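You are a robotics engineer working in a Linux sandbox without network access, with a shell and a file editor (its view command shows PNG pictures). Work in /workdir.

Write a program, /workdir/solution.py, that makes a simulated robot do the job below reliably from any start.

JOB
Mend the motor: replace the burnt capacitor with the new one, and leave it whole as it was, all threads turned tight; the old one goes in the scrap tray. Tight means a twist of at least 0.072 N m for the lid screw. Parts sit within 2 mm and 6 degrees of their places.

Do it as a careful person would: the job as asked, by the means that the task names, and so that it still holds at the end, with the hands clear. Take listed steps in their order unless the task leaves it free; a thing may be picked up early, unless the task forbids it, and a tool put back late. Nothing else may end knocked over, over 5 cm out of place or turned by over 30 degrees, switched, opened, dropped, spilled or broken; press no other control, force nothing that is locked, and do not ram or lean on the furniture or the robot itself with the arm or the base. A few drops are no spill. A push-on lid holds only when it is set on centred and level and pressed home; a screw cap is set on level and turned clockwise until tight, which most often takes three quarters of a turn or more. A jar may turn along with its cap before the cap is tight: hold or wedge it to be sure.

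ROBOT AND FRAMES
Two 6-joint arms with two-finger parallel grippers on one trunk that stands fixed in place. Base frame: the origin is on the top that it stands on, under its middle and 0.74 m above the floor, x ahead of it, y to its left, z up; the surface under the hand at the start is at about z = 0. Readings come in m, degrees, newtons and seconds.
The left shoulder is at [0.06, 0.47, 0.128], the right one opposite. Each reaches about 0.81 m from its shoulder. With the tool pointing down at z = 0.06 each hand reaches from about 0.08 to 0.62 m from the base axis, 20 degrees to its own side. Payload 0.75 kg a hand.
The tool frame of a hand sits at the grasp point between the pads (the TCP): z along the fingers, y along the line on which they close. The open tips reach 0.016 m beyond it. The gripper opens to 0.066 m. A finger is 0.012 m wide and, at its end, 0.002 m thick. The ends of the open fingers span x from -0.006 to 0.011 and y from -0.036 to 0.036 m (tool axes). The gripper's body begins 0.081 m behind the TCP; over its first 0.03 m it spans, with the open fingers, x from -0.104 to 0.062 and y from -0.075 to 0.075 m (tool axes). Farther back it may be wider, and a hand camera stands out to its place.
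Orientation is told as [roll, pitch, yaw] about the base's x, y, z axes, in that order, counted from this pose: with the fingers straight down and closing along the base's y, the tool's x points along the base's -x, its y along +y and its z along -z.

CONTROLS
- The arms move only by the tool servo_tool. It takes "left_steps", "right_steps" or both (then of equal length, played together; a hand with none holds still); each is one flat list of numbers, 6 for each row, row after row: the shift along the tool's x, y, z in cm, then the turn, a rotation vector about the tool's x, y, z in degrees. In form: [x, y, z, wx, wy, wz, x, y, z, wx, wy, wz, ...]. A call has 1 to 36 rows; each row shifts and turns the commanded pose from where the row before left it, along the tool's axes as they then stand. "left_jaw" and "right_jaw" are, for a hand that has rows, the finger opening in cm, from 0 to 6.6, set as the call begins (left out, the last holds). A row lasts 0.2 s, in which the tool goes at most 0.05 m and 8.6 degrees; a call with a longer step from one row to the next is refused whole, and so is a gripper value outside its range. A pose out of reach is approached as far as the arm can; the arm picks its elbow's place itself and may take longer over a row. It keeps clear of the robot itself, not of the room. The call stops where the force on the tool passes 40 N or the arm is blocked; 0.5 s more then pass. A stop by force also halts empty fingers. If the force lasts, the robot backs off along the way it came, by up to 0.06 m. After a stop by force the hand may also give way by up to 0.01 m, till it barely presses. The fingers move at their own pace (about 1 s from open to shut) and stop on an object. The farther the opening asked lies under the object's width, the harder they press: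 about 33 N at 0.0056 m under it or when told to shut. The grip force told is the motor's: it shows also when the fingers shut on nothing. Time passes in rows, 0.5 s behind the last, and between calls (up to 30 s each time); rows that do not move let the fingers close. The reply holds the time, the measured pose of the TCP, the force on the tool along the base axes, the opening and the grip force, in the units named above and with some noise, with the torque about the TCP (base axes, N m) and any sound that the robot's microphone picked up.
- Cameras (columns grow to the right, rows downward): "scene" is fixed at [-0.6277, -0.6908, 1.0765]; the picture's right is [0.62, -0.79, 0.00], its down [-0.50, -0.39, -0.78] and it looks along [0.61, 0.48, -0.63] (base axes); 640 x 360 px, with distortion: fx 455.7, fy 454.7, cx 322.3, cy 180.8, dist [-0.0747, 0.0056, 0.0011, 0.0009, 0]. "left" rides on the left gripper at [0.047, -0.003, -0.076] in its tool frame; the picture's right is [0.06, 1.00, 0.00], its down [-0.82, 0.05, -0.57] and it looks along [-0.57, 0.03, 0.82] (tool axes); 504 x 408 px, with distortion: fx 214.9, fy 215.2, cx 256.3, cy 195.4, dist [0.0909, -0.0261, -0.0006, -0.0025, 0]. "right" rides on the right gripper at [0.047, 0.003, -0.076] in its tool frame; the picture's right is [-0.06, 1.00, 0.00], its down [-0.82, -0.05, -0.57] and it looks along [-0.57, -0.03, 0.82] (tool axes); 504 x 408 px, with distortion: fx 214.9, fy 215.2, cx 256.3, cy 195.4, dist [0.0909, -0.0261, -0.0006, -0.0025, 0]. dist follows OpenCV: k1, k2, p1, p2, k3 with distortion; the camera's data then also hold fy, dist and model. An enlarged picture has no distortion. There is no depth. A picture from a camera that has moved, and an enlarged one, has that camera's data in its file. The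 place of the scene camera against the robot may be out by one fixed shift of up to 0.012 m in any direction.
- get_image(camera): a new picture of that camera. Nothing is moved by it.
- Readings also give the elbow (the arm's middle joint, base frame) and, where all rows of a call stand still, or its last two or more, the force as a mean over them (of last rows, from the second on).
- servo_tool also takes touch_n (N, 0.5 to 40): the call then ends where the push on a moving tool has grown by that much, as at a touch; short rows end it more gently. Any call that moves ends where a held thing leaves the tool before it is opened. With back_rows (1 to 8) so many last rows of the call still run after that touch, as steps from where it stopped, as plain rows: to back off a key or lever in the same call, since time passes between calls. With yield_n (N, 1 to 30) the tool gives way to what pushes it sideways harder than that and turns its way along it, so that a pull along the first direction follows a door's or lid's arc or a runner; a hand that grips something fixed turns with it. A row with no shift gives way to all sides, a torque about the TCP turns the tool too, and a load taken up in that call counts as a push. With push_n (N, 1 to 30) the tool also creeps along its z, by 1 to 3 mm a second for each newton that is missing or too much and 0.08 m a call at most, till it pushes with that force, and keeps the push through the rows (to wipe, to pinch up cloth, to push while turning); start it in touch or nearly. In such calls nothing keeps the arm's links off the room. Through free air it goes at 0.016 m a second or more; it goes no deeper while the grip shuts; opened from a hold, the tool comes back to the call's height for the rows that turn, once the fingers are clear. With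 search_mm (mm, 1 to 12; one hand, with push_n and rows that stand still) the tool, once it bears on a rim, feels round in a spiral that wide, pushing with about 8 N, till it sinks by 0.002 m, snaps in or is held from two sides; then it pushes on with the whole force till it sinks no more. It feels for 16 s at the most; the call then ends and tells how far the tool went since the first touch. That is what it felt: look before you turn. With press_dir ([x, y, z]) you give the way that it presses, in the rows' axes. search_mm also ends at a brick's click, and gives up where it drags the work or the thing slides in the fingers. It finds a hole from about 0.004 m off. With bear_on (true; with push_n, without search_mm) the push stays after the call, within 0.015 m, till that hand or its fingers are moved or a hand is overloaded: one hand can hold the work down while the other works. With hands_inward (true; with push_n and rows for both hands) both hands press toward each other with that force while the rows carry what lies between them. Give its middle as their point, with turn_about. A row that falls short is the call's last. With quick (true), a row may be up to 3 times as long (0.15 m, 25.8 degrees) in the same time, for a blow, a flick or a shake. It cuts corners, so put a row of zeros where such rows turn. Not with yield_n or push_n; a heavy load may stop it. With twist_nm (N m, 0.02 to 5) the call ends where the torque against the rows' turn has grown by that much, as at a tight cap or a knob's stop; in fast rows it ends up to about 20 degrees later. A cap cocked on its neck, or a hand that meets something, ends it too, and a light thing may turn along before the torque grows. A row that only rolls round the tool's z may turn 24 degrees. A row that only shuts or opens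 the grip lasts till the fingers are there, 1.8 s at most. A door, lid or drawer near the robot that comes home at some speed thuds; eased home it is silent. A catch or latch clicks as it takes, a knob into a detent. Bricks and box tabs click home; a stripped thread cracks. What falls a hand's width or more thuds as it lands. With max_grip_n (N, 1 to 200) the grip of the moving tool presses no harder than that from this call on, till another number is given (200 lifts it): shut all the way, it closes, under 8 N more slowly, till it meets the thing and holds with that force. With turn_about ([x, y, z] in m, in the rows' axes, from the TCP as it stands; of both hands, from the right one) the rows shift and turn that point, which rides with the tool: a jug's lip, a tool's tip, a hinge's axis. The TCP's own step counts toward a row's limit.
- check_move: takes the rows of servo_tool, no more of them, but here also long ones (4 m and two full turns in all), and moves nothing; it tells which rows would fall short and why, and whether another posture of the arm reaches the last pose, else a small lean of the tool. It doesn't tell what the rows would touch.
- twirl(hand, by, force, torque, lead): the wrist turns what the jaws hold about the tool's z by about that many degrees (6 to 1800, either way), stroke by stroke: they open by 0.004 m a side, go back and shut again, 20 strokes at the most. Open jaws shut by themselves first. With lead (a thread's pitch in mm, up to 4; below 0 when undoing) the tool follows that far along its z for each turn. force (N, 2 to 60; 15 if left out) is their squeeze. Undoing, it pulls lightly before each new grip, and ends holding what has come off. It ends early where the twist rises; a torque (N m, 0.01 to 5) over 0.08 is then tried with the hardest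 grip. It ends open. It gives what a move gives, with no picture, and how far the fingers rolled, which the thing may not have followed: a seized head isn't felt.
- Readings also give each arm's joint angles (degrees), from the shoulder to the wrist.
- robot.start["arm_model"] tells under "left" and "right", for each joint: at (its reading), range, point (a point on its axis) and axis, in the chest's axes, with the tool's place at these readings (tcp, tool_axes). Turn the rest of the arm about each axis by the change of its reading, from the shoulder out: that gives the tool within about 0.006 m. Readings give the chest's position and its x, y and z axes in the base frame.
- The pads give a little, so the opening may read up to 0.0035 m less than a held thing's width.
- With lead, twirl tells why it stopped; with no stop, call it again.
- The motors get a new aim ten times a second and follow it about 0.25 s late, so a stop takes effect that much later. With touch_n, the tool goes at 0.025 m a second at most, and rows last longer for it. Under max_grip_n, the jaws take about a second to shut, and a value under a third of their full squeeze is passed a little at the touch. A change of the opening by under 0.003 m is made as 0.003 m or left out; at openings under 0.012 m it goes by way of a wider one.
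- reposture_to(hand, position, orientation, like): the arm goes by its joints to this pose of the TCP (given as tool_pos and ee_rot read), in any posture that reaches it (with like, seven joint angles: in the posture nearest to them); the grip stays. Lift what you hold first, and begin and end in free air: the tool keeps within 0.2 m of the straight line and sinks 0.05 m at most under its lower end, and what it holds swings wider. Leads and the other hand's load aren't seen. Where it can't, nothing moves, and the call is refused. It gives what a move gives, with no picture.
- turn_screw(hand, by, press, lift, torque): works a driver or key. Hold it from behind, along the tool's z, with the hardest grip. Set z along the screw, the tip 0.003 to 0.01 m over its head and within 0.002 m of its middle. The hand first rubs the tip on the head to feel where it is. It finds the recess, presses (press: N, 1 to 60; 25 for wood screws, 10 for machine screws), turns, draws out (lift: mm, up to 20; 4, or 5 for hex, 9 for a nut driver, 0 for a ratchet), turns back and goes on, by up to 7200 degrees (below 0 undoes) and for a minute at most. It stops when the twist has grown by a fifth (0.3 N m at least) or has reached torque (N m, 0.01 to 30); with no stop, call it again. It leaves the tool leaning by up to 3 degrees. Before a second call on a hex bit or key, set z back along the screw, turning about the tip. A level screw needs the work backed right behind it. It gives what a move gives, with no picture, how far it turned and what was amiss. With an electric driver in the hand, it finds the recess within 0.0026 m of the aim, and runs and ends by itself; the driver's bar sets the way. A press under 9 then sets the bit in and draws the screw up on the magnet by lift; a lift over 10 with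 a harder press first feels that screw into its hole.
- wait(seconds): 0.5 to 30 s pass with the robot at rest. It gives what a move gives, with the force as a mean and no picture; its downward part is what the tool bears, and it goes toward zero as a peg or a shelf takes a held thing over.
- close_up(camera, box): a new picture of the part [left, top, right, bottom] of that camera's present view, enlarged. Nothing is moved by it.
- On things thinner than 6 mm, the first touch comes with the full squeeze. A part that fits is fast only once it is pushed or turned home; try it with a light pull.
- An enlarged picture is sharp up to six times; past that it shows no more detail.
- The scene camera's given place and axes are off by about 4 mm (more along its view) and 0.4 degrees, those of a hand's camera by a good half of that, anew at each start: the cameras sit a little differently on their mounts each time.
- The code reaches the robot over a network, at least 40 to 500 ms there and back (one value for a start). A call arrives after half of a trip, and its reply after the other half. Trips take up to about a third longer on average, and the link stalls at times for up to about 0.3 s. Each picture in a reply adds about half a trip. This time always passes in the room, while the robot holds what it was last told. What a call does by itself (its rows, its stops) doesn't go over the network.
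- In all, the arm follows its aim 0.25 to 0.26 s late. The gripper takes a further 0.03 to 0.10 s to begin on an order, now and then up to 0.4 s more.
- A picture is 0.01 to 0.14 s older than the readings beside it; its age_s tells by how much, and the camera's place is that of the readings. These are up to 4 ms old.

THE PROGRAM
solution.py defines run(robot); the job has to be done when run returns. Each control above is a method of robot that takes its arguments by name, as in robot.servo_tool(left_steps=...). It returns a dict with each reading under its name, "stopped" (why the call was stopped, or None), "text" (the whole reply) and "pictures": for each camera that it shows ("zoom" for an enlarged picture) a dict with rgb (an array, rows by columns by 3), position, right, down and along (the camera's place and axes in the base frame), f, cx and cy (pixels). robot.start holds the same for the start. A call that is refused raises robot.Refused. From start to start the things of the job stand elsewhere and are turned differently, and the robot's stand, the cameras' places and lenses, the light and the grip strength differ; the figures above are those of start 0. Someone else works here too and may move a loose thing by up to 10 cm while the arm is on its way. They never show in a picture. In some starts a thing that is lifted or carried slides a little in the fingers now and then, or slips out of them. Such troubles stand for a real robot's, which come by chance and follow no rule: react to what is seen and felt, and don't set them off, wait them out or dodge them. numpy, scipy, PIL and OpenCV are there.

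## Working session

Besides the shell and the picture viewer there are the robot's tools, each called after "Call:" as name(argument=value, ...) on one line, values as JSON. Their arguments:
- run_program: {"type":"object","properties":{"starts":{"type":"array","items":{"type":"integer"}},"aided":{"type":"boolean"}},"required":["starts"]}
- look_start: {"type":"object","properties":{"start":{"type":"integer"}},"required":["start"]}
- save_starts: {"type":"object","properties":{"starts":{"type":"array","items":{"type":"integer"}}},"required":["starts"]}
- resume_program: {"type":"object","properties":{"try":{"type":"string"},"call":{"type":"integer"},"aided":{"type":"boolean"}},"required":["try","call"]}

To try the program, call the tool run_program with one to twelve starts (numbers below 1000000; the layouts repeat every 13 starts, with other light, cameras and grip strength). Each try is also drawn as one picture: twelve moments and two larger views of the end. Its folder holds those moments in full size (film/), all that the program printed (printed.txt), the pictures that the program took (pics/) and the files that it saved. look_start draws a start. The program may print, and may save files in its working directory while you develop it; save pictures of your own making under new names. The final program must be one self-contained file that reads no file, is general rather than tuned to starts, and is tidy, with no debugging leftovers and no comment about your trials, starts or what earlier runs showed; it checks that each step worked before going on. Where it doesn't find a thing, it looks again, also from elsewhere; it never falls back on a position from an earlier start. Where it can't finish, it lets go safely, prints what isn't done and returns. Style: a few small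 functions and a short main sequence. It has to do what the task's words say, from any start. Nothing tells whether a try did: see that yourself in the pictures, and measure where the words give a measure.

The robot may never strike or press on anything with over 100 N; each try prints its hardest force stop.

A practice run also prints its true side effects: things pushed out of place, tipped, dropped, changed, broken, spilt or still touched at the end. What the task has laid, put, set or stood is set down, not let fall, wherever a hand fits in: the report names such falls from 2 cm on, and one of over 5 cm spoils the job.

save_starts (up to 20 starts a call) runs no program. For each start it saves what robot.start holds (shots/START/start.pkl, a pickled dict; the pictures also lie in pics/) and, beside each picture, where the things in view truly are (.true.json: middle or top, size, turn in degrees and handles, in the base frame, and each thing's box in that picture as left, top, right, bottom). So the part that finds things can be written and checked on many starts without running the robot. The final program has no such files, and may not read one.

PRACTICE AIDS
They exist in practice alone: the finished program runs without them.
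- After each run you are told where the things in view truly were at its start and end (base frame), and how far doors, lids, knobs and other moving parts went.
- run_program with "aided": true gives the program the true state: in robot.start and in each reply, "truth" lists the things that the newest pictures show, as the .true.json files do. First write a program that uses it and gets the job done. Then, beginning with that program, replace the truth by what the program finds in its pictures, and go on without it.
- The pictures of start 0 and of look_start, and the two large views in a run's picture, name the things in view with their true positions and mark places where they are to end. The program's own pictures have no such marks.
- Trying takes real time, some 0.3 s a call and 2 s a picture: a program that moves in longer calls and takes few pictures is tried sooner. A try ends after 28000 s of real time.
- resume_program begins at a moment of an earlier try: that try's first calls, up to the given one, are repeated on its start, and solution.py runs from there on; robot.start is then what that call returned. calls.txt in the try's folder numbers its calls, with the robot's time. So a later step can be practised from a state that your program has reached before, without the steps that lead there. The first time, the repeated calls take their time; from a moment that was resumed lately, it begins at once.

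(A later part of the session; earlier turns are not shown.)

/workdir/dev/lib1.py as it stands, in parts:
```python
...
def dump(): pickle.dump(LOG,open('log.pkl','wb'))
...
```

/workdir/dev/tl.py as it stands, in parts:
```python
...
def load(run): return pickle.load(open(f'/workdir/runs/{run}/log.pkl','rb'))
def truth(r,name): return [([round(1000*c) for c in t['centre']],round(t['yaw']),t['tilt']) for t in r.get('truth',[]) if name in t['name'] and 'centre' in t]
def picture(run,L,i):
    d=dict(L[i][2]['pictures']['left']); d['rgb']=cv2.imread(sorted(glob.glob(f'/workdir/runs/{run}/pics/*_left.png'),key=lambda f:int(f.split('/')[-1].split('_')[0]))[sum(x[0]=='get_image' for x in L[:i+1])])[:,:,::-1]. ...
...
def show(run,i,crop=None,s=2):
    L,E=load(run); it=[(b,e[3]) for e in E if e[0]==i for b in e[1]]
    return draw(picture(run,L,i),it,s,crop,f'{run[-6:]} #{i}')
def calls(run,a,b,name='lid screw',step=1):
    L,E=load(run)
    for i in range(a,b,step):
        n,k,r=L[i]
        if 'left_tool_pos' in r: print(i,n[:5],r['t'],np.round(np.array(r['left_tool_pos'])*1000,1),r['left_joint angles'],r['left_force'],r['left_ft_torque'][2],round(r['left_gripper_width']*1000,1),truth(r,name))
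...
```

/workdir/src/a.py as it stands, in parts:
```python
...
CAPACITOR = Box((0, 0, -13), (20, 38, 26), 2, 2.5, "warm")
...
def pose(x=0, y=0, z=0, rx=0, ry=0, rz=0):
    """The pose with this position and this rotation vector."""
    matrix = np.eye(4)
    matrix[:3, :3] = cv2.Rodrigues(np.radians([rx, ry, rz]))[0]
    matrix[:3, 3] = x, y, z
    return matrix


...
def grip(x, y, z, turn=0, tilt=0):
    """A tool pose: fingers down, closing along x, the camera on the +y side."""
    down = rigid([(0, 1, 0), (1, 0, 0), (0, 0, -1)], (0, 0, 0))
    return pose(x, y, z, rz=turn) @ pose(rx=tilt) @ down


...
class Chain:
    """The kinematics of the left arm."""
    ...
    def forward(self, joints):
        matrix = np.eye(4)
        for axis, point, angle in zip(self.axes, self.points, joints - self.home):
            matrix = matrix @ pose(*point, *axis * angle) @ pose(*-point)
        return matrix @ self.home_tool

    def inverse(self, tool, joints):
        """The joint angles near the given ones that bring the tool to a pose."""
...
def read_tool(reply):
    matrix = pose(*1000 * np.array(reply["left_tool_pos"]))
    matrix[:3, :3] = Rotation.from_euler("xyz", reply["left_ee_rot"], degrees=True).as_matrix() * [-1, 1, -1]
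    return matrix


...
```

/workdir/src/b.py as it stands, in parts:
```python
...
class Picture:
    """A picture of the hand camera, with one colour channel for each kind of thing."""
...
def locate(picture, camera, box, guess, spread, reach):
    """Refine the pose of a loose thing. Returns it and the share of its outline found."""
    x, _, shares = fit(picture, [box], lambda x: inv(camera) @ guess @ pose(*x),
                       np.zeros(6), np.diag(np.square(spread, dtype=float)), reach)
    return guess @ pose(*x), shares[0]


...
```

View /workdir/v/a.png

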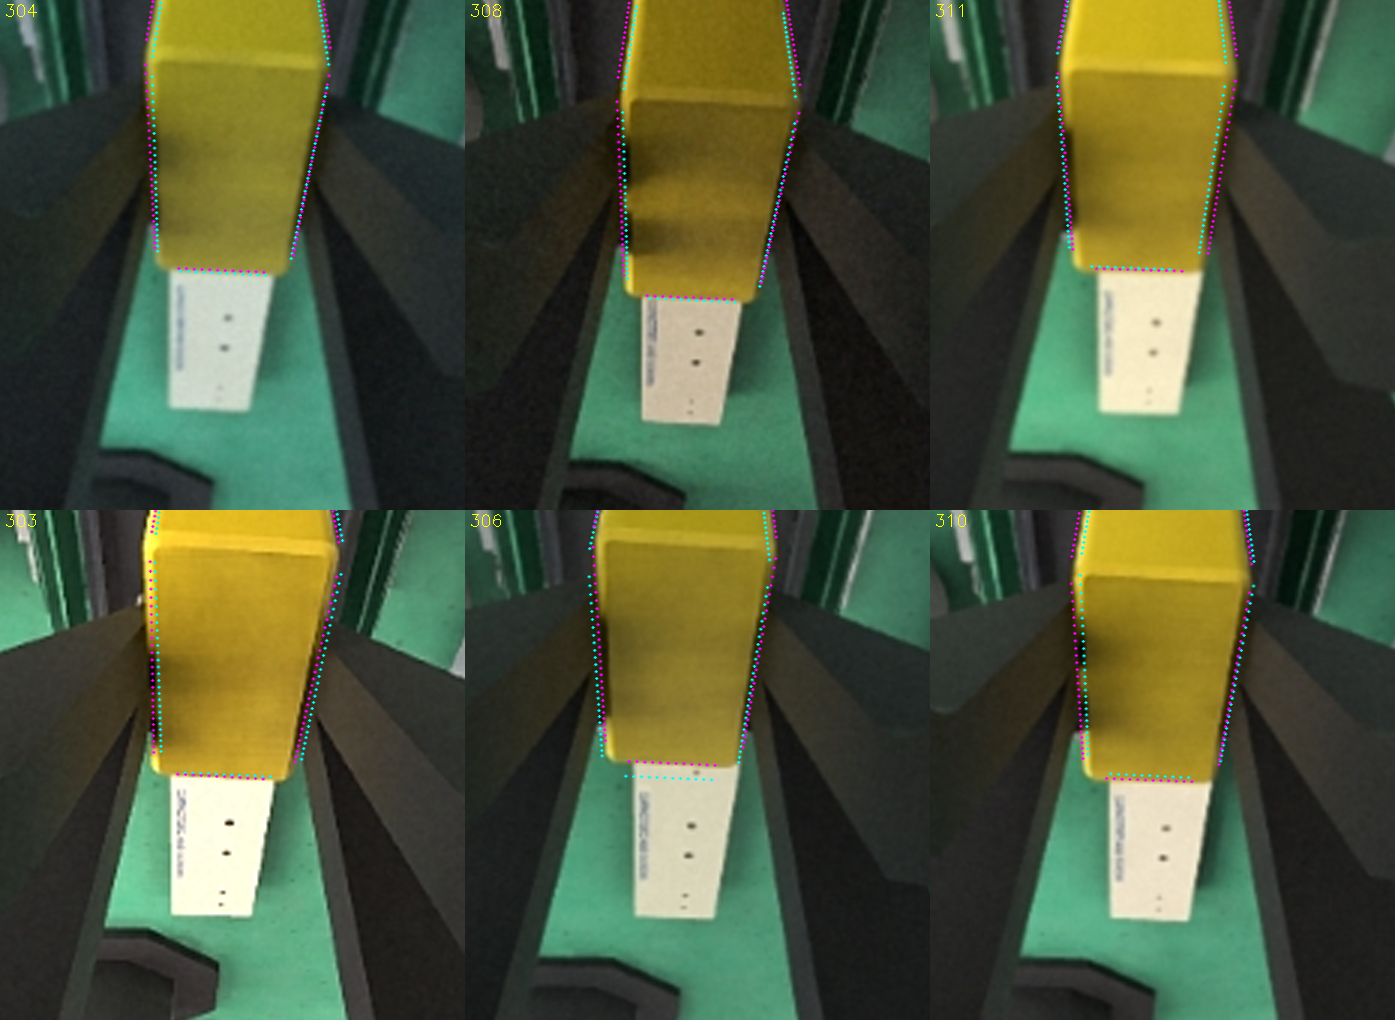

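```bash
cd /workdir && cat > dev/cap2.py <<'E'
exec(open('/workdir/dev/tl.py').read())
import re,os
def vec(s): return np.array(s.split(),float)
C=[]
for d in sorted(sum([glob.glob('runs/%s_*'%a) for a in ('036','038','042')],[])):
    N=open(d+'/notes.txt').read().split('\n'); L,E=load(d[5:])
    k=[i for i,l in enumerate(N) if 'held_pose' in l and 'fit [20]' in N[i-1]]
    if not k: continue
    k=k[0]; tk=[l for l in N[:k] if ' take (' in l][-1]; h0=pose(*vec(re.findall(r'\[(.*?)\]',tk)[0]))
    ip=int(re.match(r'#(\d+)',N[k])[1]); V=[e for e in E if e[0]==ip][0][2]
    l=[l for l in N[k:] if ' settle ' in l][0]; i=int(re.match(r'#(\d+)',l)[1]); p,r=map(vec,re.findall(r'\[(.*?)\]',l)[:2])
    T=pose(*p,*r)@grip(0,0,0); y0=truth(L[0][2],'box lid')[0][0][1]
    C.append((d[5:],picture(d[5:],L,ip).data,V,T@h0,np.array(truth(L[i][2],'new cap')[0][0])-[140,y0,0]))
pickle.dump(C,open('dev/cap.pkl','wb'))
E
python3 dev/cap2.py; cat > dev/cap3.py <<'E'
exec(open('/workdir/dev/tl.py').read())
C=pickle.load(open('dev/cap.pkl','rb'))
def chans(d):
    r,g,b=cv2.split(cv2.GaussianBlur(np.float32(d['rgb']),(0,0),0.7)); w=np.minimum(r,2*g)-b
    return {'ratio':w/(r+b+40),'lin':w/220,'soft':w/(r+b+200)*1.7}
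for name in ('ratio','soft','lin'):
  for spread in ((1.5,2.5,2.5,1.5,1,1.5),(1,1,3,2,0.7,0.7)):
    R=[];S=[]
    for n,d,V,W,t in C:
        p=Picture(d); p.channels['warm']=chans(d)[name]
        f,s=locate(p,np.eye(4),CAPACITOR,V,spread,8); R.append((W@inv(V)@f@[0,0,-16,1])[:3]-t); S.append(s)
    R=np.array(R); print(name,spread,'mean',R.mean(0),'sd',R.std(0),'max',abs(R).max(0),'share %.2f %.2f'%(np.mean(S),min(S)))
    if name=='lin': print('  y',R[:,1].round(1),'\n  z',R[:,2].round(1))
E
python3 dev/cap3.py
```

```text
ratio (1.5, 2.5, 2.5, 1.5, 1, 1.5) mean [-0.44  0.66  0.53] sd [0.82 1.59 1.16] max [2.09 3.62 3.37] share 0.81 0.64
ratio (1, 1, 3, 2, 0.7, 0.7) mean [-0.43  0.51  0.68] sd [0.82 1.32 1.37] max [2.06 2.67 3.3 ] share 0.81 0.64
soft (1.5, 2.5, 2.5, 1.5, 1, 1.5) mean [-0.65  0.45  0.42] sd [0.82 1.05 0.78] max [2.11 2.44 2.67] share 0.81 0.68
soft (1, 1, 3, 2, 0.7, 0.7) mean [-0.65  0.26  0.34] sd [0.8  0.79 0.89] max [2.1  1.84 2.53] share 0.81 0.68
lin (1.5, 2.5, 2.5, 1.5, 1, 1.5) mean [-0.73 -0.18  0.02] sd [0.82 0.73 0.76] max [2.15 1.68 2.03] share 0.86 0.77
  y [-0.6  0.6 -0.4 -1.1  0.4 -0.7  0.6 -0.8 -0.3  0.5 -1.1 -0.1 -0.   0.6 -0.3 -1.5 -0.3  0.4  0.7 -0.4  0.   0.8  1.1 -1.  -1.7 -0. ] 
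  z [ 0.1  0.3  0.2  0.2  0.2 -0.2  0.3  0.2 -0.5 -1.3  0.2  0.6 -0.5 -1.4  0.3 -0.1  1.3  0.4 -1.5  0.3  2.   0.3 -0.1  0.4 -0.1 -1.1]
lin (1, 1, 3, 2, 0.7, 0.7) mean [-0.7  -0.2   0.02] sd [0.81 0.68 0.77] max [2.12 1.63 1.98] share 0.85 0.74
  y [-0.6  0.6 -0.4 -1.1  0.4 -0.7  0.6 -0.8 -0.2  0.3 -1.  -0.1 -0.1  0.5 -0.3 -1.5 -0.3  0.4  0.6 -0.4 -0.   0.7  1.  -1.  -1.6 -0. ] 
  z [ 0.1  0.3  0.2  0.2  0.1 -0.2  0.3  0.3 -0.4 -1.5  0.2  0.7 -0.5 -1.5  0.4 -0.   1.3  0.4 -1.5  0.3  2.   0.2 -0.2  0.4 -0.1 -1.1]
```

```bash
cd /workdir && echo 309; grep -A14 " free_place" runs/042_start309/notes.txt | cut -c1-150 | tail -8; echo 303; grep -B5 -A1 -E "left the tool|passed its limit" runs/042_start303/notes.txt | cut -c1-150; echo 306;  grep -n -E "reach_screw|settle|sink|stroke|jaw|fit" runs/042_start306/notes.txt | sed -n 8,32p | cut -c1-140; python3 - <<'E'
exec(open('/workdir/dev/tl.py').read())
L,E=load('042_start309')
i=[j for j,x in enumerate(L) if x[1].get('touch_n')==6][0]
calls('042_start309',i-1,i+5,'box lid')
E
```

```text
309
#98 jaw (1)  t176 [ -0.1  19.8 148.7] [0.6 0.4 0.1] F[-0.2, 2.1, -0.3] w55.1
#98 take (17) [-19.9   0.5 -13.  127.3 127.1   0.7] t176 [ -0.1  19.8 148.7] [0.6 0.4 0.1] F[-0.2, 2.1, -0.3] w55.1
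#103    TEXT stopped in row 6 (left hand): the force on the tool changed by as much as was asked; the commanded pose now lies on the row's line, as fa
#104    TEXT stopped in row 6 (left hand): the force on the tool changed by as much as was asked; the commanded pose now lies on the row's line, as fa
#105    TEXT stopped in row 7 (left hand): the force on the tool changed by as much as was asked; the commanded pose now lies on the row's line, as fa
#107 jaw (1)  t192 [145.  -72.3  32. ] [-0.5 -0.3 -0.2] F[0.0, 0.0, 1.8] w66.0
#112   fit [150] [0.8] moved [ 0.1  0.2  0.1  0.  -0.   0. ]
#112   fit [56] [0.41] moved [-0.6 -0.   0.2  0.   0.  -0.1]
303
#50 undo_screw (30)  t91 [  0.3  45.2 214.7] [ 1.   0.4 -1.3] F[-1.1, -0.5, -3.1] w21.7
#54   fit [56, 150] [0.52 0.39] moved [-0.3 -0.5 -0.3 -0.  -0.  -0. ]
#67 settle (11)  t108 [  0.3 -46.2 187.4] [  -0.1   -1.7 -143.6] F[1.1, -4.2, 0.4] w18.6
#72 sink (5) True t112 [  0.6 -48.1 177.6] [   0.1   -0.2 -143.6] F[0.9, -2.0, 11.8] w18.6
#72 reach_screw (22)  t112 [  0.6 -48.1 177.8] [   0.1   -0.2 -143.6] F[0.9, -2.0, 11.8] w18.6
#74    TEXT stopped in row 8 (left hand): the held thing left the tool; the commanded pose is now the measured one
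#75 jaw (1)  t118 [  7.7 -49.7 178.2] [ -0.2  -1.5 -77. ] F[2.0, -2.3, 1.7] w13.9
--
#211 jaw (1)  t322 [ -0.7   6.8 154.7] [-11.   -1.    0.5] F[0.7, -1.0, 0.6] w32.8
#211 plug_in (19)  t322 [ -0.7   6.8 154.7] [-11.   -1.    0.5] F[0.7, -1.0, 0.6] w32.8
#213 jaw (1)  t325 [ -0.4   7.8 190.5] [-10.4  -1.1   0.6] F[0.9, -0.1, -2.7] w0.0
#216 settle (2)  t328 [ -0.1  14.7 181.6] [-1.1 -0.2 -0.2] F[-1.0, 5.1, -2.2] w0.0
#221 sink (5) True t332 [ -0.1  13.8 173.3] [ 0.5  0.1 -0.2] F[0.1, 0.0, 0.0] w0.0
#222    TEXT heard: snap | stopped in row 3 (left hand): the force on the tool passed its limit at 41 N (the readings are from after the stop); the co
#223 press_home (12)  t335 [ -0.9  15.  171.7] [ 1.1  0.2 -0.3] F[-0.7, 0.6, -0.6] w0.0
306
8:#3   fit [56] [0.24] moved [-0.9 -2.7 -2.  -1.4  0.2 -2.7]
9:#3   fit [56] [0.09] moved [ 0.  -0.3  0.2  0.1  0.  -1.5]
10:#3   fit [56] [0.19] moved [-2.5  3.   4.2  3.1  0.4 -7.3]
12:#3   fit [56] [0.96] moved [-1.5  2.1  3.1  0.6  0.5  0.1]
13:#6   fit [56, 150] [0.93 0.8 ] moved [-0.7 -0.5 -0.9 -0.3  0.1  0.1]
14:#10   fit [56, 150] [0.89 0.53] moved [-0.3 -0.8  0.   0.  -0.1 -0. ]
15:#13   fit [56, 150] [0.51 0.05] moved [ 2.2 -0.8 -0.2 -0.1 -0.1  0.1]
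16:#16   fit [56, 150] [0.62 0.12] moved [-0.3 -0.6  0.6 -0.1 -0.4 -0.1]
17:#19   fit [56, 150] [0.89 0.52] moved [ 5.  -5.5 -0.3  0.1  0.2  0.3]
19:#24   fit [56, 150] [0.93 0.79] moved [-1.9 -0.8 -0.7  0.   0.2 -0. ]
20:#30 settle (4)  t35 [  0.3  46.1 186. ] [   0.2   -1.9 -139.3] F[0.7, 2.0, 0.0] w18.2
21:#34 sink (4) True t38 [  0.4  44.1 179.2] [   0.1   -0.2 -139.3] F[-0.3, -1.4, 6.7] w18.2
22:#34 reach_screw (14)  t38 [  0.4  44.2 178.1] [   0.1   -0.2 -139.3] F[-0.3, -1.4, 6.7] w18.2
23:#36 stroke (2) 309.010 t44 [  2.2  45.3 178.7] [ -0.9   0.  168.5] F[2.8, -1.8, 0.5] w8.0
24:#38 stroke (2) 308.691 t53 [  2.2  45.8 178.9] [ -0.9   0.  168.2] F[2.9, 1.9, 1.6] w8.0
25:#40 stroke (2) 309.028 t61 [  2.   45.6 179.3] [ -0.7   0.2 168.6] F[2.4, -0.5, 5.0] w8.0
26:#42 stroke (2) 308.968 t70 [  2.2  45.6 179.5] [ -1.1   0.4 168.4] F[1.6, 1.8, 2.1] w8.0
27:#44 stroke (2) 308.399 t79 [  2.   45.6 179.7] [ -0.9   0.2 167.9] F[0.7, 2.9, 4.0] w8.0
28:#46 stroke (2) 308.493 t88 [  1.8  45.8 179.6] [ -1.    0.2 167.9] F[2.0, 1.2, -0.1] w8.0
29:#47 jaw (1)  t89 [  0.4  45.2 179.6] [ -0.7   0.3 168.4] F[0.2, 0.2, 0.8] w21.7
31:#53   fit [56, 150] [0.31 0.01] moved [ 1.6 -0.1  0.3 -0.  -0.   0.1]
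32:#66 settle (11)  t111 [  1.4 -47.5 186.4] [  -0.3   -2.4 -142.2] F[0.1, -2.1, -0.9] w18.2
33:#71 sink (5) True t115 [  1.6 -48.4 177. ] [  -0.    -0.1 -142.2] F[-0.3, -2.2, 6.5] w18.2
34:#71 reach_screw (22)  t115 [  1.5 -48.3 177.7] [  -0.    -0.1 -142.2] F[-0.3, -2.2, 6.5] w18.2
35:#74 jaw (1)  t122 [ 10.5 -49.3 178.4] [ -1.8   1.2 167.4] F[7.5, -4.4, -2.7] w12.5
102 servo 183.9 [284.5 -14.8  44. ] [66.3, 43.0, 0.0, 59.2, -3.1, 79.9, -25.8] [0.2, -1.0, 0.5] 0.01 55.1 [([281, -36, 35], -90, 11)]
103 servo 185.8 [286.1 -17.7  37.4] [66.3, 43.5, 0.0, 59.6, -3.1, 78.2, -25.8] [0.1, 0.7, -0.9] -0.01 55.1 [([283, -40, 29], -90, 9)]
104 servo 187.7 [286.3 -18.9  35.1] [66.2, 43.5, 0.0, 60.0, -3.0, 77.4, -25.8] [-0.8, 2.8, 1.1] 0.03 55.1 [([283, -41, 27], -90, 8)]
105 servo 189.8 [286.6 -18.2  33.6] [66.3, 43.5, 0.0, 60.3, -3.2, 77.1, -26.1] [-1.4, 1.5, 0.2] 0.02 55.1 [([283, -40, 26], -90, 6)]
106 servo 191.1 [287.7 -20.5  32.3] [66.2, 43.6, 0.0, 60.5, -3.2, 76.1, -26.1] [0.8, -1.4, 6.0] -0.02 55.1 [([284, -43, 25], -90, 5)]
107 servo 192.1 [287.4 -19.7  27.7] [66.2, 44.0, 0.0, 60.6, -3.2, 75.9, -26.0] [0.0, 0.0, 1.8] 0.01 66.0 [([285, -43, 20], -90, 0)]
```

```bash
cd /workdir && python3 - <<'E'
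exec(open('/workdir/dev/tl.py').read())
L,E=load('042_start303'); ch=Chain(L[0][2]); C=None
for i in range(55,73):
    n,k,r=L[i]; q=ch.inverse(read_tool(r),np.array(r['left_joint angles'])[Chain.JOINTS])
    if i>55:
        T=ch.forward(p)
        for row in np.reshape(k['left_steps'],(-1,6)): T=T@pose(*row*[10,10,10,1,1,1])
        print(i,'cmd',(ch.inverse(T,p)-p).round(2),'got',(q-p).round(2),np.round(np.array(r['left_tool_pos'])*1000,1))
    p=q
ims=[show('042_start306',i,s=1) for i in (10,13,16,19,24,53)]
cv2.imwrite('v/a.png',np.vstack([np.hstack(ims[:3]),np.hstack(ims[3:])]))
E
```

```text
56 cmd [-0.37 -1.81  5.7  -0.01 -5.47 -0.36] got [-0.19 -1.33  4.77  0.07 -5.11 -0.56] [133.4   6.  196.4]
57 cmd [-0.02  0.02  0.9  -0.38 -0.35  0.52] got [-0.07 -0.15  1.18 -0.28 -0.7   0.14] [134.6   8.  191.3]
58 cmd [ 0.22  1.97 -1.01  0.51  0.8   0.23] got [ 0.06 -0.06  0.1   0.2   0.36  0.5 ] [133.1   9.4 191.3]
59 cmd [ 0.    0.24 -0.38  0.01 -0.01 -0.44] got [-0.05  0.09 -0.82  0.19  0.68 -0.17] [133.    8.8 195. ]
60 cmd [ 0.05  0.16  1.15 -0.48 -1.12 -0.11] got [ 0.09  0.15  0.55 -0.16 -1.25 -0.36] [133.4   6.2 190.9]
61 cmd [-0.03  0.   -0.84 -0.02  1.01  0.41] got [-0.02 -0.14  0.18 -0.33  0.67  0.04] [134.    9.5 190.9]
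62 cmd [-0.02  0.14 -0.29  0.61 -0.54  0.2 ] got [ 0.04  0.23 -0.66  0.31  0.12  0.47] [133.1   7.2 192.7]
63 cmd [-0.21 -1.87  1.05  0.   -0.19 -0.42] got [-0.   -0.05  0.12  0.18 -0.39  0.06] [132.7   6.2 192.6]
64 cmd [-0.05 -0.03  0.25 -0.48  0.61 -0.32] got [-0.17 -0.05  0.73 -0.04 -0.02 -0.69] [133.7   8.9 189.1]
65 cmd [ 0.28  0.02 -1.2  -0.14  0.19  0.52] got [ 0.02 -0.01 -0.62 -0.09  0.68 -0.01] [133.8   9.2 192.4]
66 cmd [ 0.1   0.04  0.84 -0.05 -0.93  0.37] got [ 0.07  0.06 -0.16 -0.18 -0.54  0.51] [134.4   6.8 192.8]
67 cmd [-0.06  0.   -0.25  0.1   0.15 -0.05] got [ 0.06 -0.02  0.04 -0.   -0.02  0.06] [133.9   6.8 192.8]
68 cmd [-0.    2.41  0.   -0.   -0.   -0.  ] got [-0.03  0.26  0.17  0.04 -0.11 -0.04] [134.    6.7 189.8]
69 cmd [-0.    0.61  0.    0.   -0.   -0.  ] got [ 0.01  0.93 -0.15 -0.01 -0.11 -0.01] [134.3   4.9 183. ]
70 cmd [-0.    0.61  0.    0.   -0.   -0.  ] got [ 0.    0.    0.02  0.   -0.02 -0.  ] [134.3   4.9 182.9]
71 cmd [-0.    0.61  0.    0.   -0.   -0.  ] got [ 0.02  0.3  -0.45 -0.05  0.51  0.07] [134.3   4.8 182.8]
72 cmd [-0.   -1.63  0.    0.   -0.   -0.  ] got [-0.02 -0.1   0.13  0.05 -0.15 -0.03] [134.3   4.8 183. ]
```

View /workdir/v/a.png

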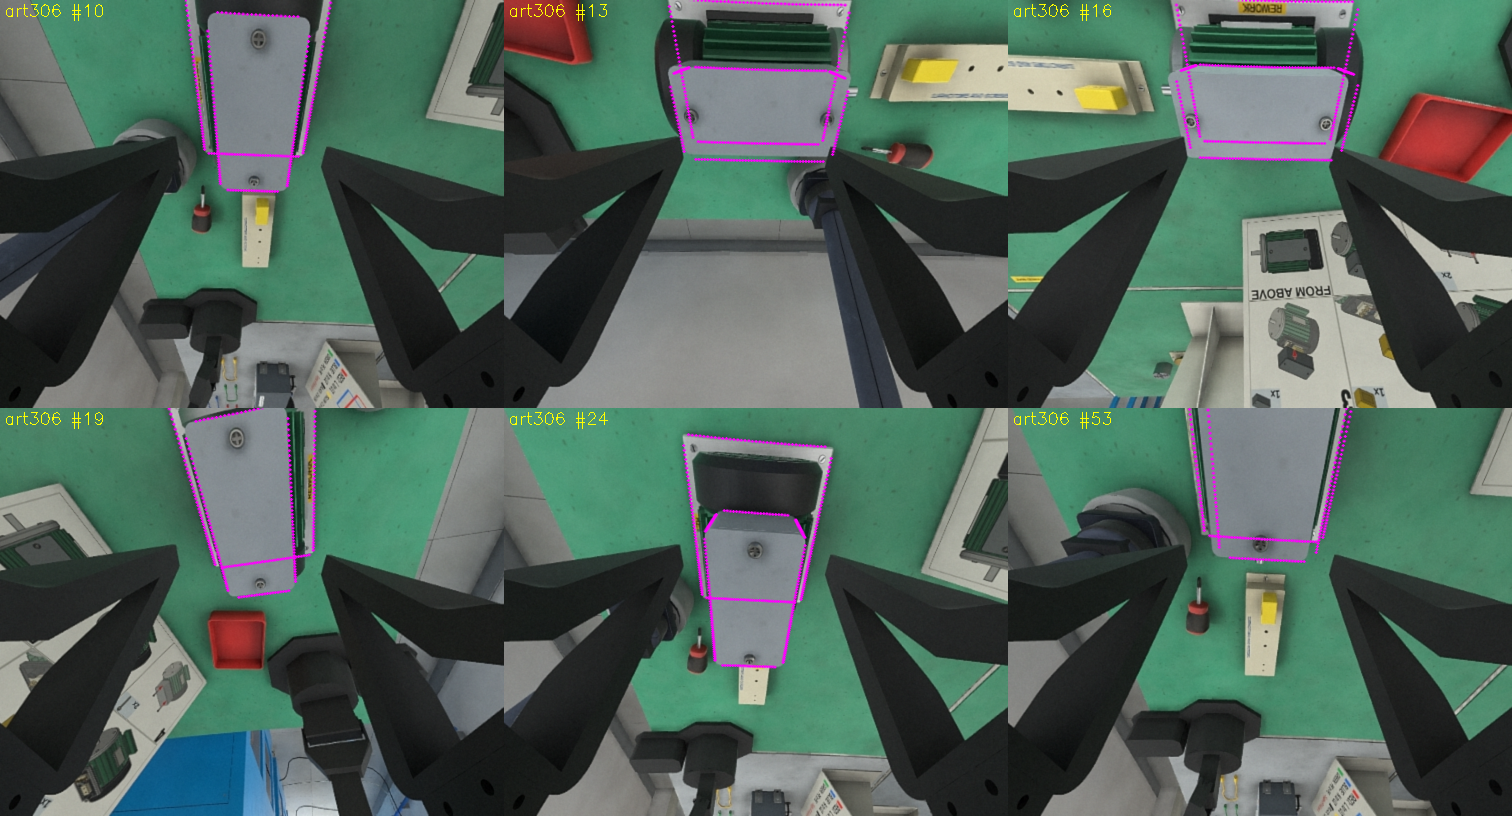

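```bash
cd /workdir && cat src/a.py src/b.py
```

```text
"""Replace the burnt capacitor of a motor with the left hand and its camera.

Lengths are in mm and angles in degrees. A pose is a 4 x 4 matrix. Every thing has a
frame with z up and y along its long side; the motor's y points to its fan cover.
"""
from collections import namedtuple

import cv2
import numpy as np
from numpy.linalg import inv, norm, solve
from scipy.spatial.transform import Rotation

# A box with rounded edges. `stands_out` names the colour channel in which it is bright.
Box = namedtuple("Box", "middle size edge corner stands_out")

# Shapes of the loose things, about the middle of their top face.
LID = Box((0, 0, -20), (56, 112, 40), 0.3, 5, "pale")
CAPACITOR = Box((0, 0, -13), (20, 38, 26), 2, 2.5, "warm")
TRAY = Box((0, 0, 0), (100, 130, 1), 0, 12, "red")

# Shapes and places in the motor's frame, whose origin is on the table under the lid.
PLATE = Box((0, 0, 3), (150, 190, 6), 0.3, 5, "pale")
FITTED_LID = LID._replace(middle=(0, 0, 142))
TERMINALS = Box((0, -26, 125), (34, 20, 6), 0.3, 1.5, "pale")
LID_TOP = 162
SCREWS_Y = (46, -46)
CAPACITOR_SEAT = (0, 14, 156)
RACK_TOP = 50
TIGHT = 0.072  # N m

FINGER_TIPS = 16  # beyond the grasp point
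WIDE_OPEN = 66
WRIST_REST = -15
STROKE = 155  # the wrist's turn to either side when it works a screw


class Unfinished(Exception):
    """A step did not work, so the job cannot go on."""


# ---------------------------------------------------------------- geometry

def pose(x=0, y=0, z=0, rx=0, ry=0, rz=0):
    """The pose with this position and this rotation vector."""
    matrix = np.eye(4)
    matrix[:3, :3] = cv2.Rodrigues(np.radians([rx, ry, rz]))[0]
    matrix[:3, 3] = x, y, z
    return matrix


def twist(matrix):
    """Position and rotation vector of a pose: the inverse of pose()."""
    return np.r_[matrix[:3, 3], Rotation.from_matrix(matrix[:3, :3]).as_rotvec(degrees=True)]


def rigid(axes, position):
    """The pose with these (rounded) axes at a position that is given in metres."""
    u, _, v = np.linalg.svd(np.transpose(axes))
    matrix = pose(*1000 * np.array(position))
    matrix[:3, :3] = u @ v
    return matrix


def apply(matrix, points):
    return points @ matrix[:3, :3].T + matrix[:3, 3]


def heading(matrix):
    """The turn of a thing about the vertical."""
    return np.degrees(np.arctan2(-matrix[0, 1], matrix[1, 1]))


def grip(x, y, z, turn=0, tilt=0):
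    """A tool pose: fingers down, closing along x, the camera on the +y side."""
    down = rigid([(0, 1, 0), (1, 0, 0), (0, 0, -1)], (0, 0, 0))
    return pose(x, y, z, rz=turn) @ pose(rx=tilt) @ down


def raised(matrix, height):
    return pose(z=height) @ matrix


class Chain:
    """The kinematics of the left arm."""

    JOINTS = [0, 1, 3, 4, 5, 6]

    def __init__(self, start):
        model = start["arm_model"]["left"]
        chest = rigid(start["chest axes"], start["chest position"])
        axes = np.array(model["axis"])[self.JOINTS] @ chest[:3, :3].T
        self.axes = axes / norm(axes, axis=1, keepdims=True)
        self.points = apply(chest, 1000 * np.array(model["point"])[self.JOINTS])
        self.home = np.array(model["at"])[self.JOINTS]
        self.home_tool = chest @ rigid(model["tool_axes"], model["tcp"])

    def forward(self, joints):
        matrix = np.eye(4)
        for axis, point, angle in zip(self.axes, self.points, joints - self.home):
            matrix = matrix @ pose(*point, *axis * angle) @ pose(*-point)
        return matrix @ self.home_tool

    def inverse(self, tool, joints):
        """The joint angles near the given ones that bring the tool to a pose."""
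        for _ in range(30):
            back = inv(self.forward(joints))
            miss = twist(back @ tool)
            if abs(miss).max() < 1e-3:
                break
            jacobian = np.transpose([twist(back @ self.forward(joints + d)) for d in 0.01 * np.eye(6)]) / 0.01
            step = solve(jacobian.T @ jacobian + 1e-4 * np.eye(6), jacobian.T @ miss)
            joints = joints + step * min(1, 15 / abs(step).max())
        return joints


def read_tool(reply):
    matrix = pose(*1000 * np.array(reply["left_tool_pos"]))
    matrix[:3, :3] = Rotation.from_euler("xyz", reply["left_ee_rot"], degrees=True).as_matrix() * [-1, 1, -1]
    return matrix


def read_camera(picture):
    return rigid([picture["right"], picture["down"], picture["along"]], picture["position"])


# ---------------------------------------------------------------- pictures

class Picture:
    """A picture of the hand camera, with one colour channel for each kind of thing."""

    def __init__(self, data):
        self.data = data
        red, green, blue = cv2.split(cv2.GaussianBlur(np.float32(data["rgb"]), (0, 0), 0.7))
        self.channels = {
            "pale": np.sqrt(red) / 10,
            "warm": (np.minimum(red, 2 * green) - blue) / (red + blue + 40),
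            "red": (red - np.maximum(green, blue)) / (red + green + 40),
            "green": (green - red) / (red + green + 40),
        }

    def pixels(self, points):
        """Where points, given in the camera's frame, show. Those out of view land far outside."""
        k1, k2, p1, p2, k3 = self.data["dist"]
        x, y = np.moveaxis(points[..., :2] / np.maximum(points[..., 2:], 1), -1, 0)
        r = np.minimum(x * x + y * y, 2.5)
        scale = 1 + r * (k1 + r * (k2 + r * k3))
        u = x * scale + 2 * p1 * x * y + p2 * (r + 2 * x * x)
        v = y * scale + 2 * p2 * x * y + p1 * (r + 2 * y * y)
        return np.stack([self.data["cx"] + self.data["f"] * u, self.data["cy"] + self.data["fy"] * v], -1)

    def sample(self, channel, pixels):
        """The channel at a grid of pixels; NaN outside the picture."""
        pixels = np.float32(np.clip(pixels, -9, 9999))
        return cv2.remap(self.channels[channel], pixels, None, cv2.INTER_LINEAR, borderValue=np.nan)


def silhouette(box, eye):
    """Points on the outline of a box as seen from `eye`, with directions along and out of it."""
    half, middle = np.array(box.size) / 2, np.array(box.middle)
    spacing = max(norm(middle - eye) / 80, 1)
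    points, along, outward = [], [], []
    for a, b, c in ((0, 1, 2), (1, 0, 2), (2, 0, 1)):
        radius, cut = (box.corner, box.edge + 1) if a == 2 else (box.edge, box.corner + 1)
        for sign_b, sign_c in ((1, 1), (1, -1), (-1, 1), (-1, -1)):
            axis, side_b, side_c = np.eye(3)[[a, b, c]] * [[1], [sign_b], [sign_c]]
            core = middle + side_b * (half[b] - radius) + side_c * (half[c] - radius)
            if ((eye - core) @ side_b > radius) == ((eye - core) @ side_c > radius):
                continue
            out = np.cross(axis, eye - core)
            out *= np.sign(out @ (side_b + side_c)) / norm(out)
            for s in np.arange(cut - half[a], half[a] - cut, spacing):
                points.append(core + radius * out + s * axis)
                along.append(axis)
                outward.append(out)
    return np.reshape([points, along, outward], (3, -1, 3))


def edge_gaps(picture, channel, pixels, normals, reach):
    """How far out along each normal the channel falls off, and whether it clearly does."""
    steps = np.arange(-reach - 1.5, reach + 1.6, 0.5)
    line = pixels[:, None] + steps[:, None] * normals[:, None]
    left, right = (picture.sample(channel, line + s * normals[:, None, ::-1] * [1, -1]) for s in (-1, 1))
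    level = (left + right) / 2
    fall = np.nan_to_num(level[:, :-4] - level[:, 4:] - abs(left - right)[:, 2:-2])
    steps = steps[2:-2]
    before, peak, after = fall[:, :-2], fall[:, 1:-1], fall[:, 2:]
    merit = np.sqrt(np.maximum(peak, 0)) * (peak >= np.maximum(before, after)) * np.exp(-(steps[1:-1] / reach) ** 2)
    best = np.arange(len(pixels)), merit.argmax(1)
    shift = (before - after)[best] / np.minimum((before - 2 * peak + after)[best], -1e-6) / 4
    return steps[1:-1][best[1]] + shift, (merit[best] > 0) & (peak[best] > 0.04)


def fit(picture, boxes, view, mean, covariance, reach):
    """Fit the outlines of boxes to a picture. view(x) is their frame in the camera's.

    Returns the best x, its covariance and, for each box, the share of its outline found.
    """
    x, prior = mean.copy(), inv(covariance)
    for reach in np.geomspace(reach, 2, 5):
        views = [view(x + d) for d in np.vstack([np.zeros(len(x)), 0.01 * np.eye(len(x))])]
        gaps, found, slopes = [], [], []
        for box in boxes:
            points, along, outward = silhouette(box, inv(views[0])[:3, 3])
            if not len(points):
                return mean, covariance, np.zeros(len(boxes))
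            pixels = np.array([picture.pixels(apply(v, points)) for v in views])
            along, outward = (picture.pixels(apply(views[0], points + 0.1 * d)) - pixels[0] for d in (along, outward))
            normals = along[:, ::-1] * [1, -1] / (norm(along, axis=1, keepdims=True) + 1e-9)
            normals *= np.sign((normals * outward).sum(1, keepdims=True))
            gap, clear = edge_gaps(picture, box.stands_out, pixels[0], normals, reach)
            gaps.append(gap)
            found.append(clear)
            slopes.append(((pixels[1:] - pixels[0]) * normals).sum(2).T / 0.01)
        gap, clear, slope = map(np.concatenate, (gaps, found, slopes))
        step = np.zeros(len(x))
        for scale in np.geomspace(reach, reach / 2.5, 6):
            weight = 0.4 * clear / (1 + ((gap - slope @ step) / scale) ** 2) ** 2
            information = prior + slope.T @ (weight[:, None] * slope)
            step = solve(information, slope.T @ (weight * gap) + prior @ (mean - x))
        x += step
    shares = [np.mean(c & (abs(g - s @ step) < 1)) for g, c, s in zip(gaps, found, slopes)]
    return x, inv(information), np.array(shares)


def candidates(picture, camera, box, near, radius):
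    """The likeliest poses of the top face of a box, in the level plane around a point."""
    cell = min(box.size[0] / 14, 2)
    width, length = (int(round(s / cell / 2)) for s in box.size[:2])
    n = int(radius / cell) + length + 4
    grid = np.dstack([*np.meshgrid(*[cell * np.arange(-n, n + 1)] * 2), np.zeros((2 * n + 1,) * 2)])
    peaks, best = [], []
    for turn in np.arange(-90, 90, 5):
        plane = pose(*near, rz=turn)
        level = picture.sample(box.stands_out, picture.pixels(apply(inv(camera) @ plane, grid)))
        score = 1.0 * (norm(grid, axis=2) <= radius)
        for axis, across, along in ((1, width, length), (0, length, width)):
            rise = np.nan_to_num(np.roll(level, -1, axis) - np.roll(level, 1, axis))
            for sign in (1, -1):
                side = cv2.dilate(np.clip(-sign * rise / 0.2, 0, 1), np.ones((3, 3)))
                side = cv2.blur(side, (1, 2 * along - 3) if axis else (2 * along - 3, 1))
                score = score * (np.roll(side, -sign * across, axis) + 0.1) / 1.1
        score = cv2.GaussianBlur(score, (0, 0), 1)
        top = (score > 0.01) & (score == cv2.dilate(score, np.ones((15, 15))))
        peaks += [(s, plane @ pose(*point)) for s, point in zip(score[top], grid[top])]
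    for _, place in sorted(peaks, key=lambda peak: -peak[0]):
        if len(best) < 10 and all(norm(twist(inv(other) @ place)) > 12 for other in best):
            best.append(place)
    return best


def locate(picture, camera, box, guess, spread, reach):
    """Refine the pose of a loose thing. Returns it and the share of its outline found."""
    x, _, shares = fit(picture, [box], lambda x: inv(camera) @ guess @ pose(*x),
                       np.zeros(6), np.diag(np.square(spread, dtype=float)), reach)
    return guess @ pose(*x), shares[0]


def spot(picture, camera, box, near, radius, slack=1):
    """Search around a point for an upright thing. Returns its pose and the share of its outline found."""
    spread = (5, 5, 3 * slack, 0.7 * slack, 0.7 * slack, 5)
    fits = [locate(picture, camera, box, guess, spread, 6) for guess in candidates(picture, camera, box, near, radius)]
    return max(fits, key=lambda found: found[1], default=(pose(*near), 0))


class Estimate:
    """What the pictures have shown so far of the arm's errors and of the motor's place.

    The state holds the joints' zero errors, their present backlash, the error of the
    camera's mount, and x, y and turn of the motor.
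    """

    BACKLASH = np.array([0.15, 0.1, 0.1, 0.15, 0.12, 0.2])

    def __init__(self, chain, start):
        self.chain = chain
        self.nominal_mount = inv(read_tool(start)) @ read_camera(start["pictures"]["left"])
        self.joints = chain.home
        self.state = np.zeros(21)
        self.covariance = np.diag(np.r_[0.7, 1, 1, 2, 2, 2, self.BACKLASH, 2, 2, 3, [0.25] * 3, 50, 50, 10] ** 2)

    def offsets(self, state=None):
        state = self.state if state is None else state
        return state[:6] + state[6:12]

    def mount(self, state=None):
        return self.nominal_mount @ pose(*(self.state if state is None else state)[12:18])

    def camera(self, state=None):
        return self.chain.forward(self.joints + self.offsets(state)) @ self.mount(state)

    def motor(self, state=None):
        x, y, turn = (self.state if state is None else state)[18:]
        return pose(x, y, rz=turn)

    def moved_to(self, picture, joints):
        """Take over the posture of a new picture; joints that have moved have new backlash."""
        joints = self.chain.inverse(read_camera(picture.data) @ inv(self.nominal_mount), joints)
        keep = np.ones(21)
        keep[6:12] = 0.9 * np.exp(-abs(joints - self.joints) / 0.5)
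        self.joints = joints
        self.state = self.state * keep
        self.covariance = self.covariance * np.outer(keep, keep)
        self.covariance[6:12, 6:12] += np.diag((1 - keep[6:12] ** 2) * self.BACKLASH ** 2)

    def guess_motor(self, lid):
        """Start the motor's place anew from a rough pose of its lid."""
        self.state[18:] = *lid[:2, 3], heading(lid)
        self.covariance[18:] = self.covariance[:, 18:] = 0
        self.covariance[18:, 18:] = np.diag([50.0, 50, 10]) ** 2

    def update(self, picture, boxes, reach, need):
        """Learn from a picture of these parts of the motor, if enough of their outline shows."""
        state, covariance, shares = fit(picture, boxes, lambda x: inv(self.camera(x)) @ self.motor(x),
                                        self.state, self.covariance, reach)
        seen = np.all(shares >= need)
        if seen:
            self.state, self.covariance = state, covariance
        return seen

    def touched(self, joints, height):
        """Learn from a touch that has shown the true height of the tool."""
        def level(state):
            return self.chain.forward(joints + self.offsets(state))[2, 3]
        slope = np.array([level(self.state + d) - level(self.state) for d in 0.01 * np.eye(21)]) / 0.01
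        gain = self.covariance @ slope / (slope @ self.covariance @ slope + 0.5)
        self.state = self.state + gain * (height - level(self.state))
        self.covariance = self.covariance - np.outer(gain, slope @ self.covariance)
```

```bash
cd /workdir && cat src/c.py
```

```text
# ---------------------------------------------------------------- the arm

class Arm:
    """The left arm. Friction leaves each joint PLAY behind its command, which moves allow for."""

    PLAY = np.array([0.08, 0.9, 0.36, 0.15, 0.22, 0.08])
    SHOULDER = np.array([0, 1, 0, 0, 0, 0])
    PRESS = np.array([0, 0.11, 0.044, 0, 0, 0])  # the lead that presses down with 1 N over the motor

    def __init__(self, robot):
        self.robot, self.reply = robot, robot.start
        self.chain = Chain(robot.start)
        self.estimate = Estimate(self.chain, robot.start)
        self.lead = np.zeros(6)
        self.heard = ""

    def joints(self):
        return self.chain.inverse(read_tool(self.reply), np.array(self.reply["left_joint angles"])[Chain.JOINTS])

    def tool(self):
        return self.chain.forward(self.joints() + self.estimate.offsets())

    def joints_for(self, tool, near):
        return self.chain.inverse(tool, near + self.estimate.offsets()) - self.estimate.offsets()

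    def opening(self):
        return 1000 * self.reply["left_gripper_width"]

    def reports(self, words):
        return words in self.reply["text"]

    def send(self, rows, jaw=None, **options):
        if jaw is not None:
            options["left_jaw"] = jaw / 10
        steps = np.reshape(rows, (-1, 6)) * [0.1, 0.1, 0.1, 1, 1, 1]
        self.reply = self.robot.servo_tool(left_steps=steps.ravel().tolist(), **options)
        self.heard += self.reply["text"].partition("heard:")[2].partition("\n")[0]
        if self.reports("commanded pose is now the measured"):
            self.lead = np.zeros(6)
        if self.reports("left the tool"):
            raise Unfinished("a part slipped out of the fingers")

    def command(self, path, **options):
        """Play a path of joint commands as steps from its first entry."""
        tools = [self.chain.forward(joints) for joints in path]
        self.send([twist(inv(a) @ b) for a, b in zip(tools, tools[1:])], **options)

    def jaw(self, opening):
        self.send(np.zeros(6), jaw=opening)

    def roll_to(self, angle, step=23.9, jaw=None, **options):
        """Set the jaw, then turn the wrist alone to an angle; falling angles turn it clockwise."""
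        turn = self.joints()[5] - angle
        count = int(abs(turn) / step) + 1
        pause = 0 if jaw is None else 3 if jaw else 5
        self.send([np.zeros(6)] * pause + [(0, 0, 0, 0, 0, turn / count)] * count, jaw, **options)

    def move(self, target, step=25, **options):
        """Move in a straight line, by at most `step` a row."""
        joints, start = self.joints(), self.tool()
        shift, turn = target[:3, 3] - start[:3, 3], twist(target @ inv(start))[3:]
        count = min(int(max(norm(shift) / step, norm(turn) / 5.5)) + 1, 36)
        path = [joints + self.lead]
        for share in np.arange(1, count + 1) / count:
            waypoint = pose(*start[:3, 3] + share * shift, *share * turn) @ pose(*-start[:3, 3]) @ start
            change = self.joints_for(waypoint, joints) - joints
            self.lead = np.where(abs(change) > 0.04 / count, np.sign(change) * self.PLAY, self.lead)
            joints = joints + change
            path.append(joints + self.lead)
        self.command(path, **options)

    def rise(self, height, **options):
        tool = self.tool()
        if tool[2, 3] < height:
            self.move(raised(tool, height - tool[2, 3]), **options)

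    def travel(self, target, jaw=None):
        """Go to a pose by a way that leads over the motor and clear of it."""
        clear = LID_TOP + 55
        self.rise(clear - 5)
        self.move(raised(target, max(clear - target[2, 3], 0)), jaw=jaw)
        if target[2, 3] < clear:
            self.move(target)

    def above(self, target, height):
        """The pose from which the shoulder alone brings the tool down on a target."""
        joints = self.joints_for(target, self.joints())
        return self.chain.forward(joints + self.estimate.offsets() - self.SHOULDER * height / self.lever(joints))

    def lever(self, joints):
        """How far the tool sinks for each degree of the shoulder."""
        return self.chain.forward(joints)[2, 3] - self.chain.forward(joints + self.SHOULDER)[2, 3]

    def settle(self, target, tolerance):
        """Correct the tool's place till it is within a tolerance sideways, then slacken the joints."""
        for _ in range(10):
            miss = twist(inv(target) @ self.tool())
            if norm(miss[:2]) < tolerance and abs(miss[2]) < 3 and norm(miss[3:]) < tolerance + 0.3:
                break
            self.move(target, step=4)
        slack = self.lead * np.where(self.SHOULDER, 1, 0.3)
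        self.command([self.joints() + self.lead, self.joints() + slack])
        self.lead = slack

    def sink(self, height):
        """Lower the tool by the shoulder alone. Returns whether it landed on something first."""
        joints, excess, landed = self.joints(), 0, False
        lever = self.lever(joints)
        while self.tool()[2, 3] > height + 0.8 and not landed:
            step = np.clip(0.6 * (self.tool()[2, 3] - height), 1, 5) / lever
            self.command([joints, joints + self.SHOULDER * (step + self.PLAY - self.lead)])
            self.lead[1] = self.PLAY[1]
            excess += step - (self.joints() - joints)[1]
            joints = self.joints()
            landed = excess > 0.9 or self.reply["left_force"][2] > 12
        self.lead[1] = self.PLAY[1] / 4
        self.command([joints + self.SHOULDER * (max(excess, 0) + self.PLAY), joints + self.SHOULDER * self.lead])
        return landed

    def land(self, target):
        """Come down on a surface with the tool near the target. Returns whether it was felt."""
        self.move(self.above(target, 12), step=8)
        self.settle(self.above(target, 8), 0.7)
        return self.sink(target[2, 3] - 9)

    def lean(self, force):
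        """Press straight down with this force on what the tool rests on."""
        rest = self.joints()
        path = np.linspace(rest + self.lead, rest + force * self.PRESS, 4)
        self.lead = force * self.PRESS
        self.command(path)

    def torque(self):
        """The twist with which the tool turns something clockwise."""
        return -read_tool(self.reply)[:3, 2] @ self.reply["left_ft_torque"]

    def look(self):
        """A picture taken at rest; the estimate takes over its posture."""
        self.reply = self.robot.wait(seconds=0.5)
        picture = Picture(self.robot.get_image(camera="left")["pictures"]["left"])
        self.estimate.moved_to(picture, self.joints())
        return picture

    def camera(self):
        return self.estimate.camera()

    def at_motor(self, x, y, z, turn=0, tilt=0):
        return self.estimate.motor() @ grip(x, y, z, turn, tilt)
```

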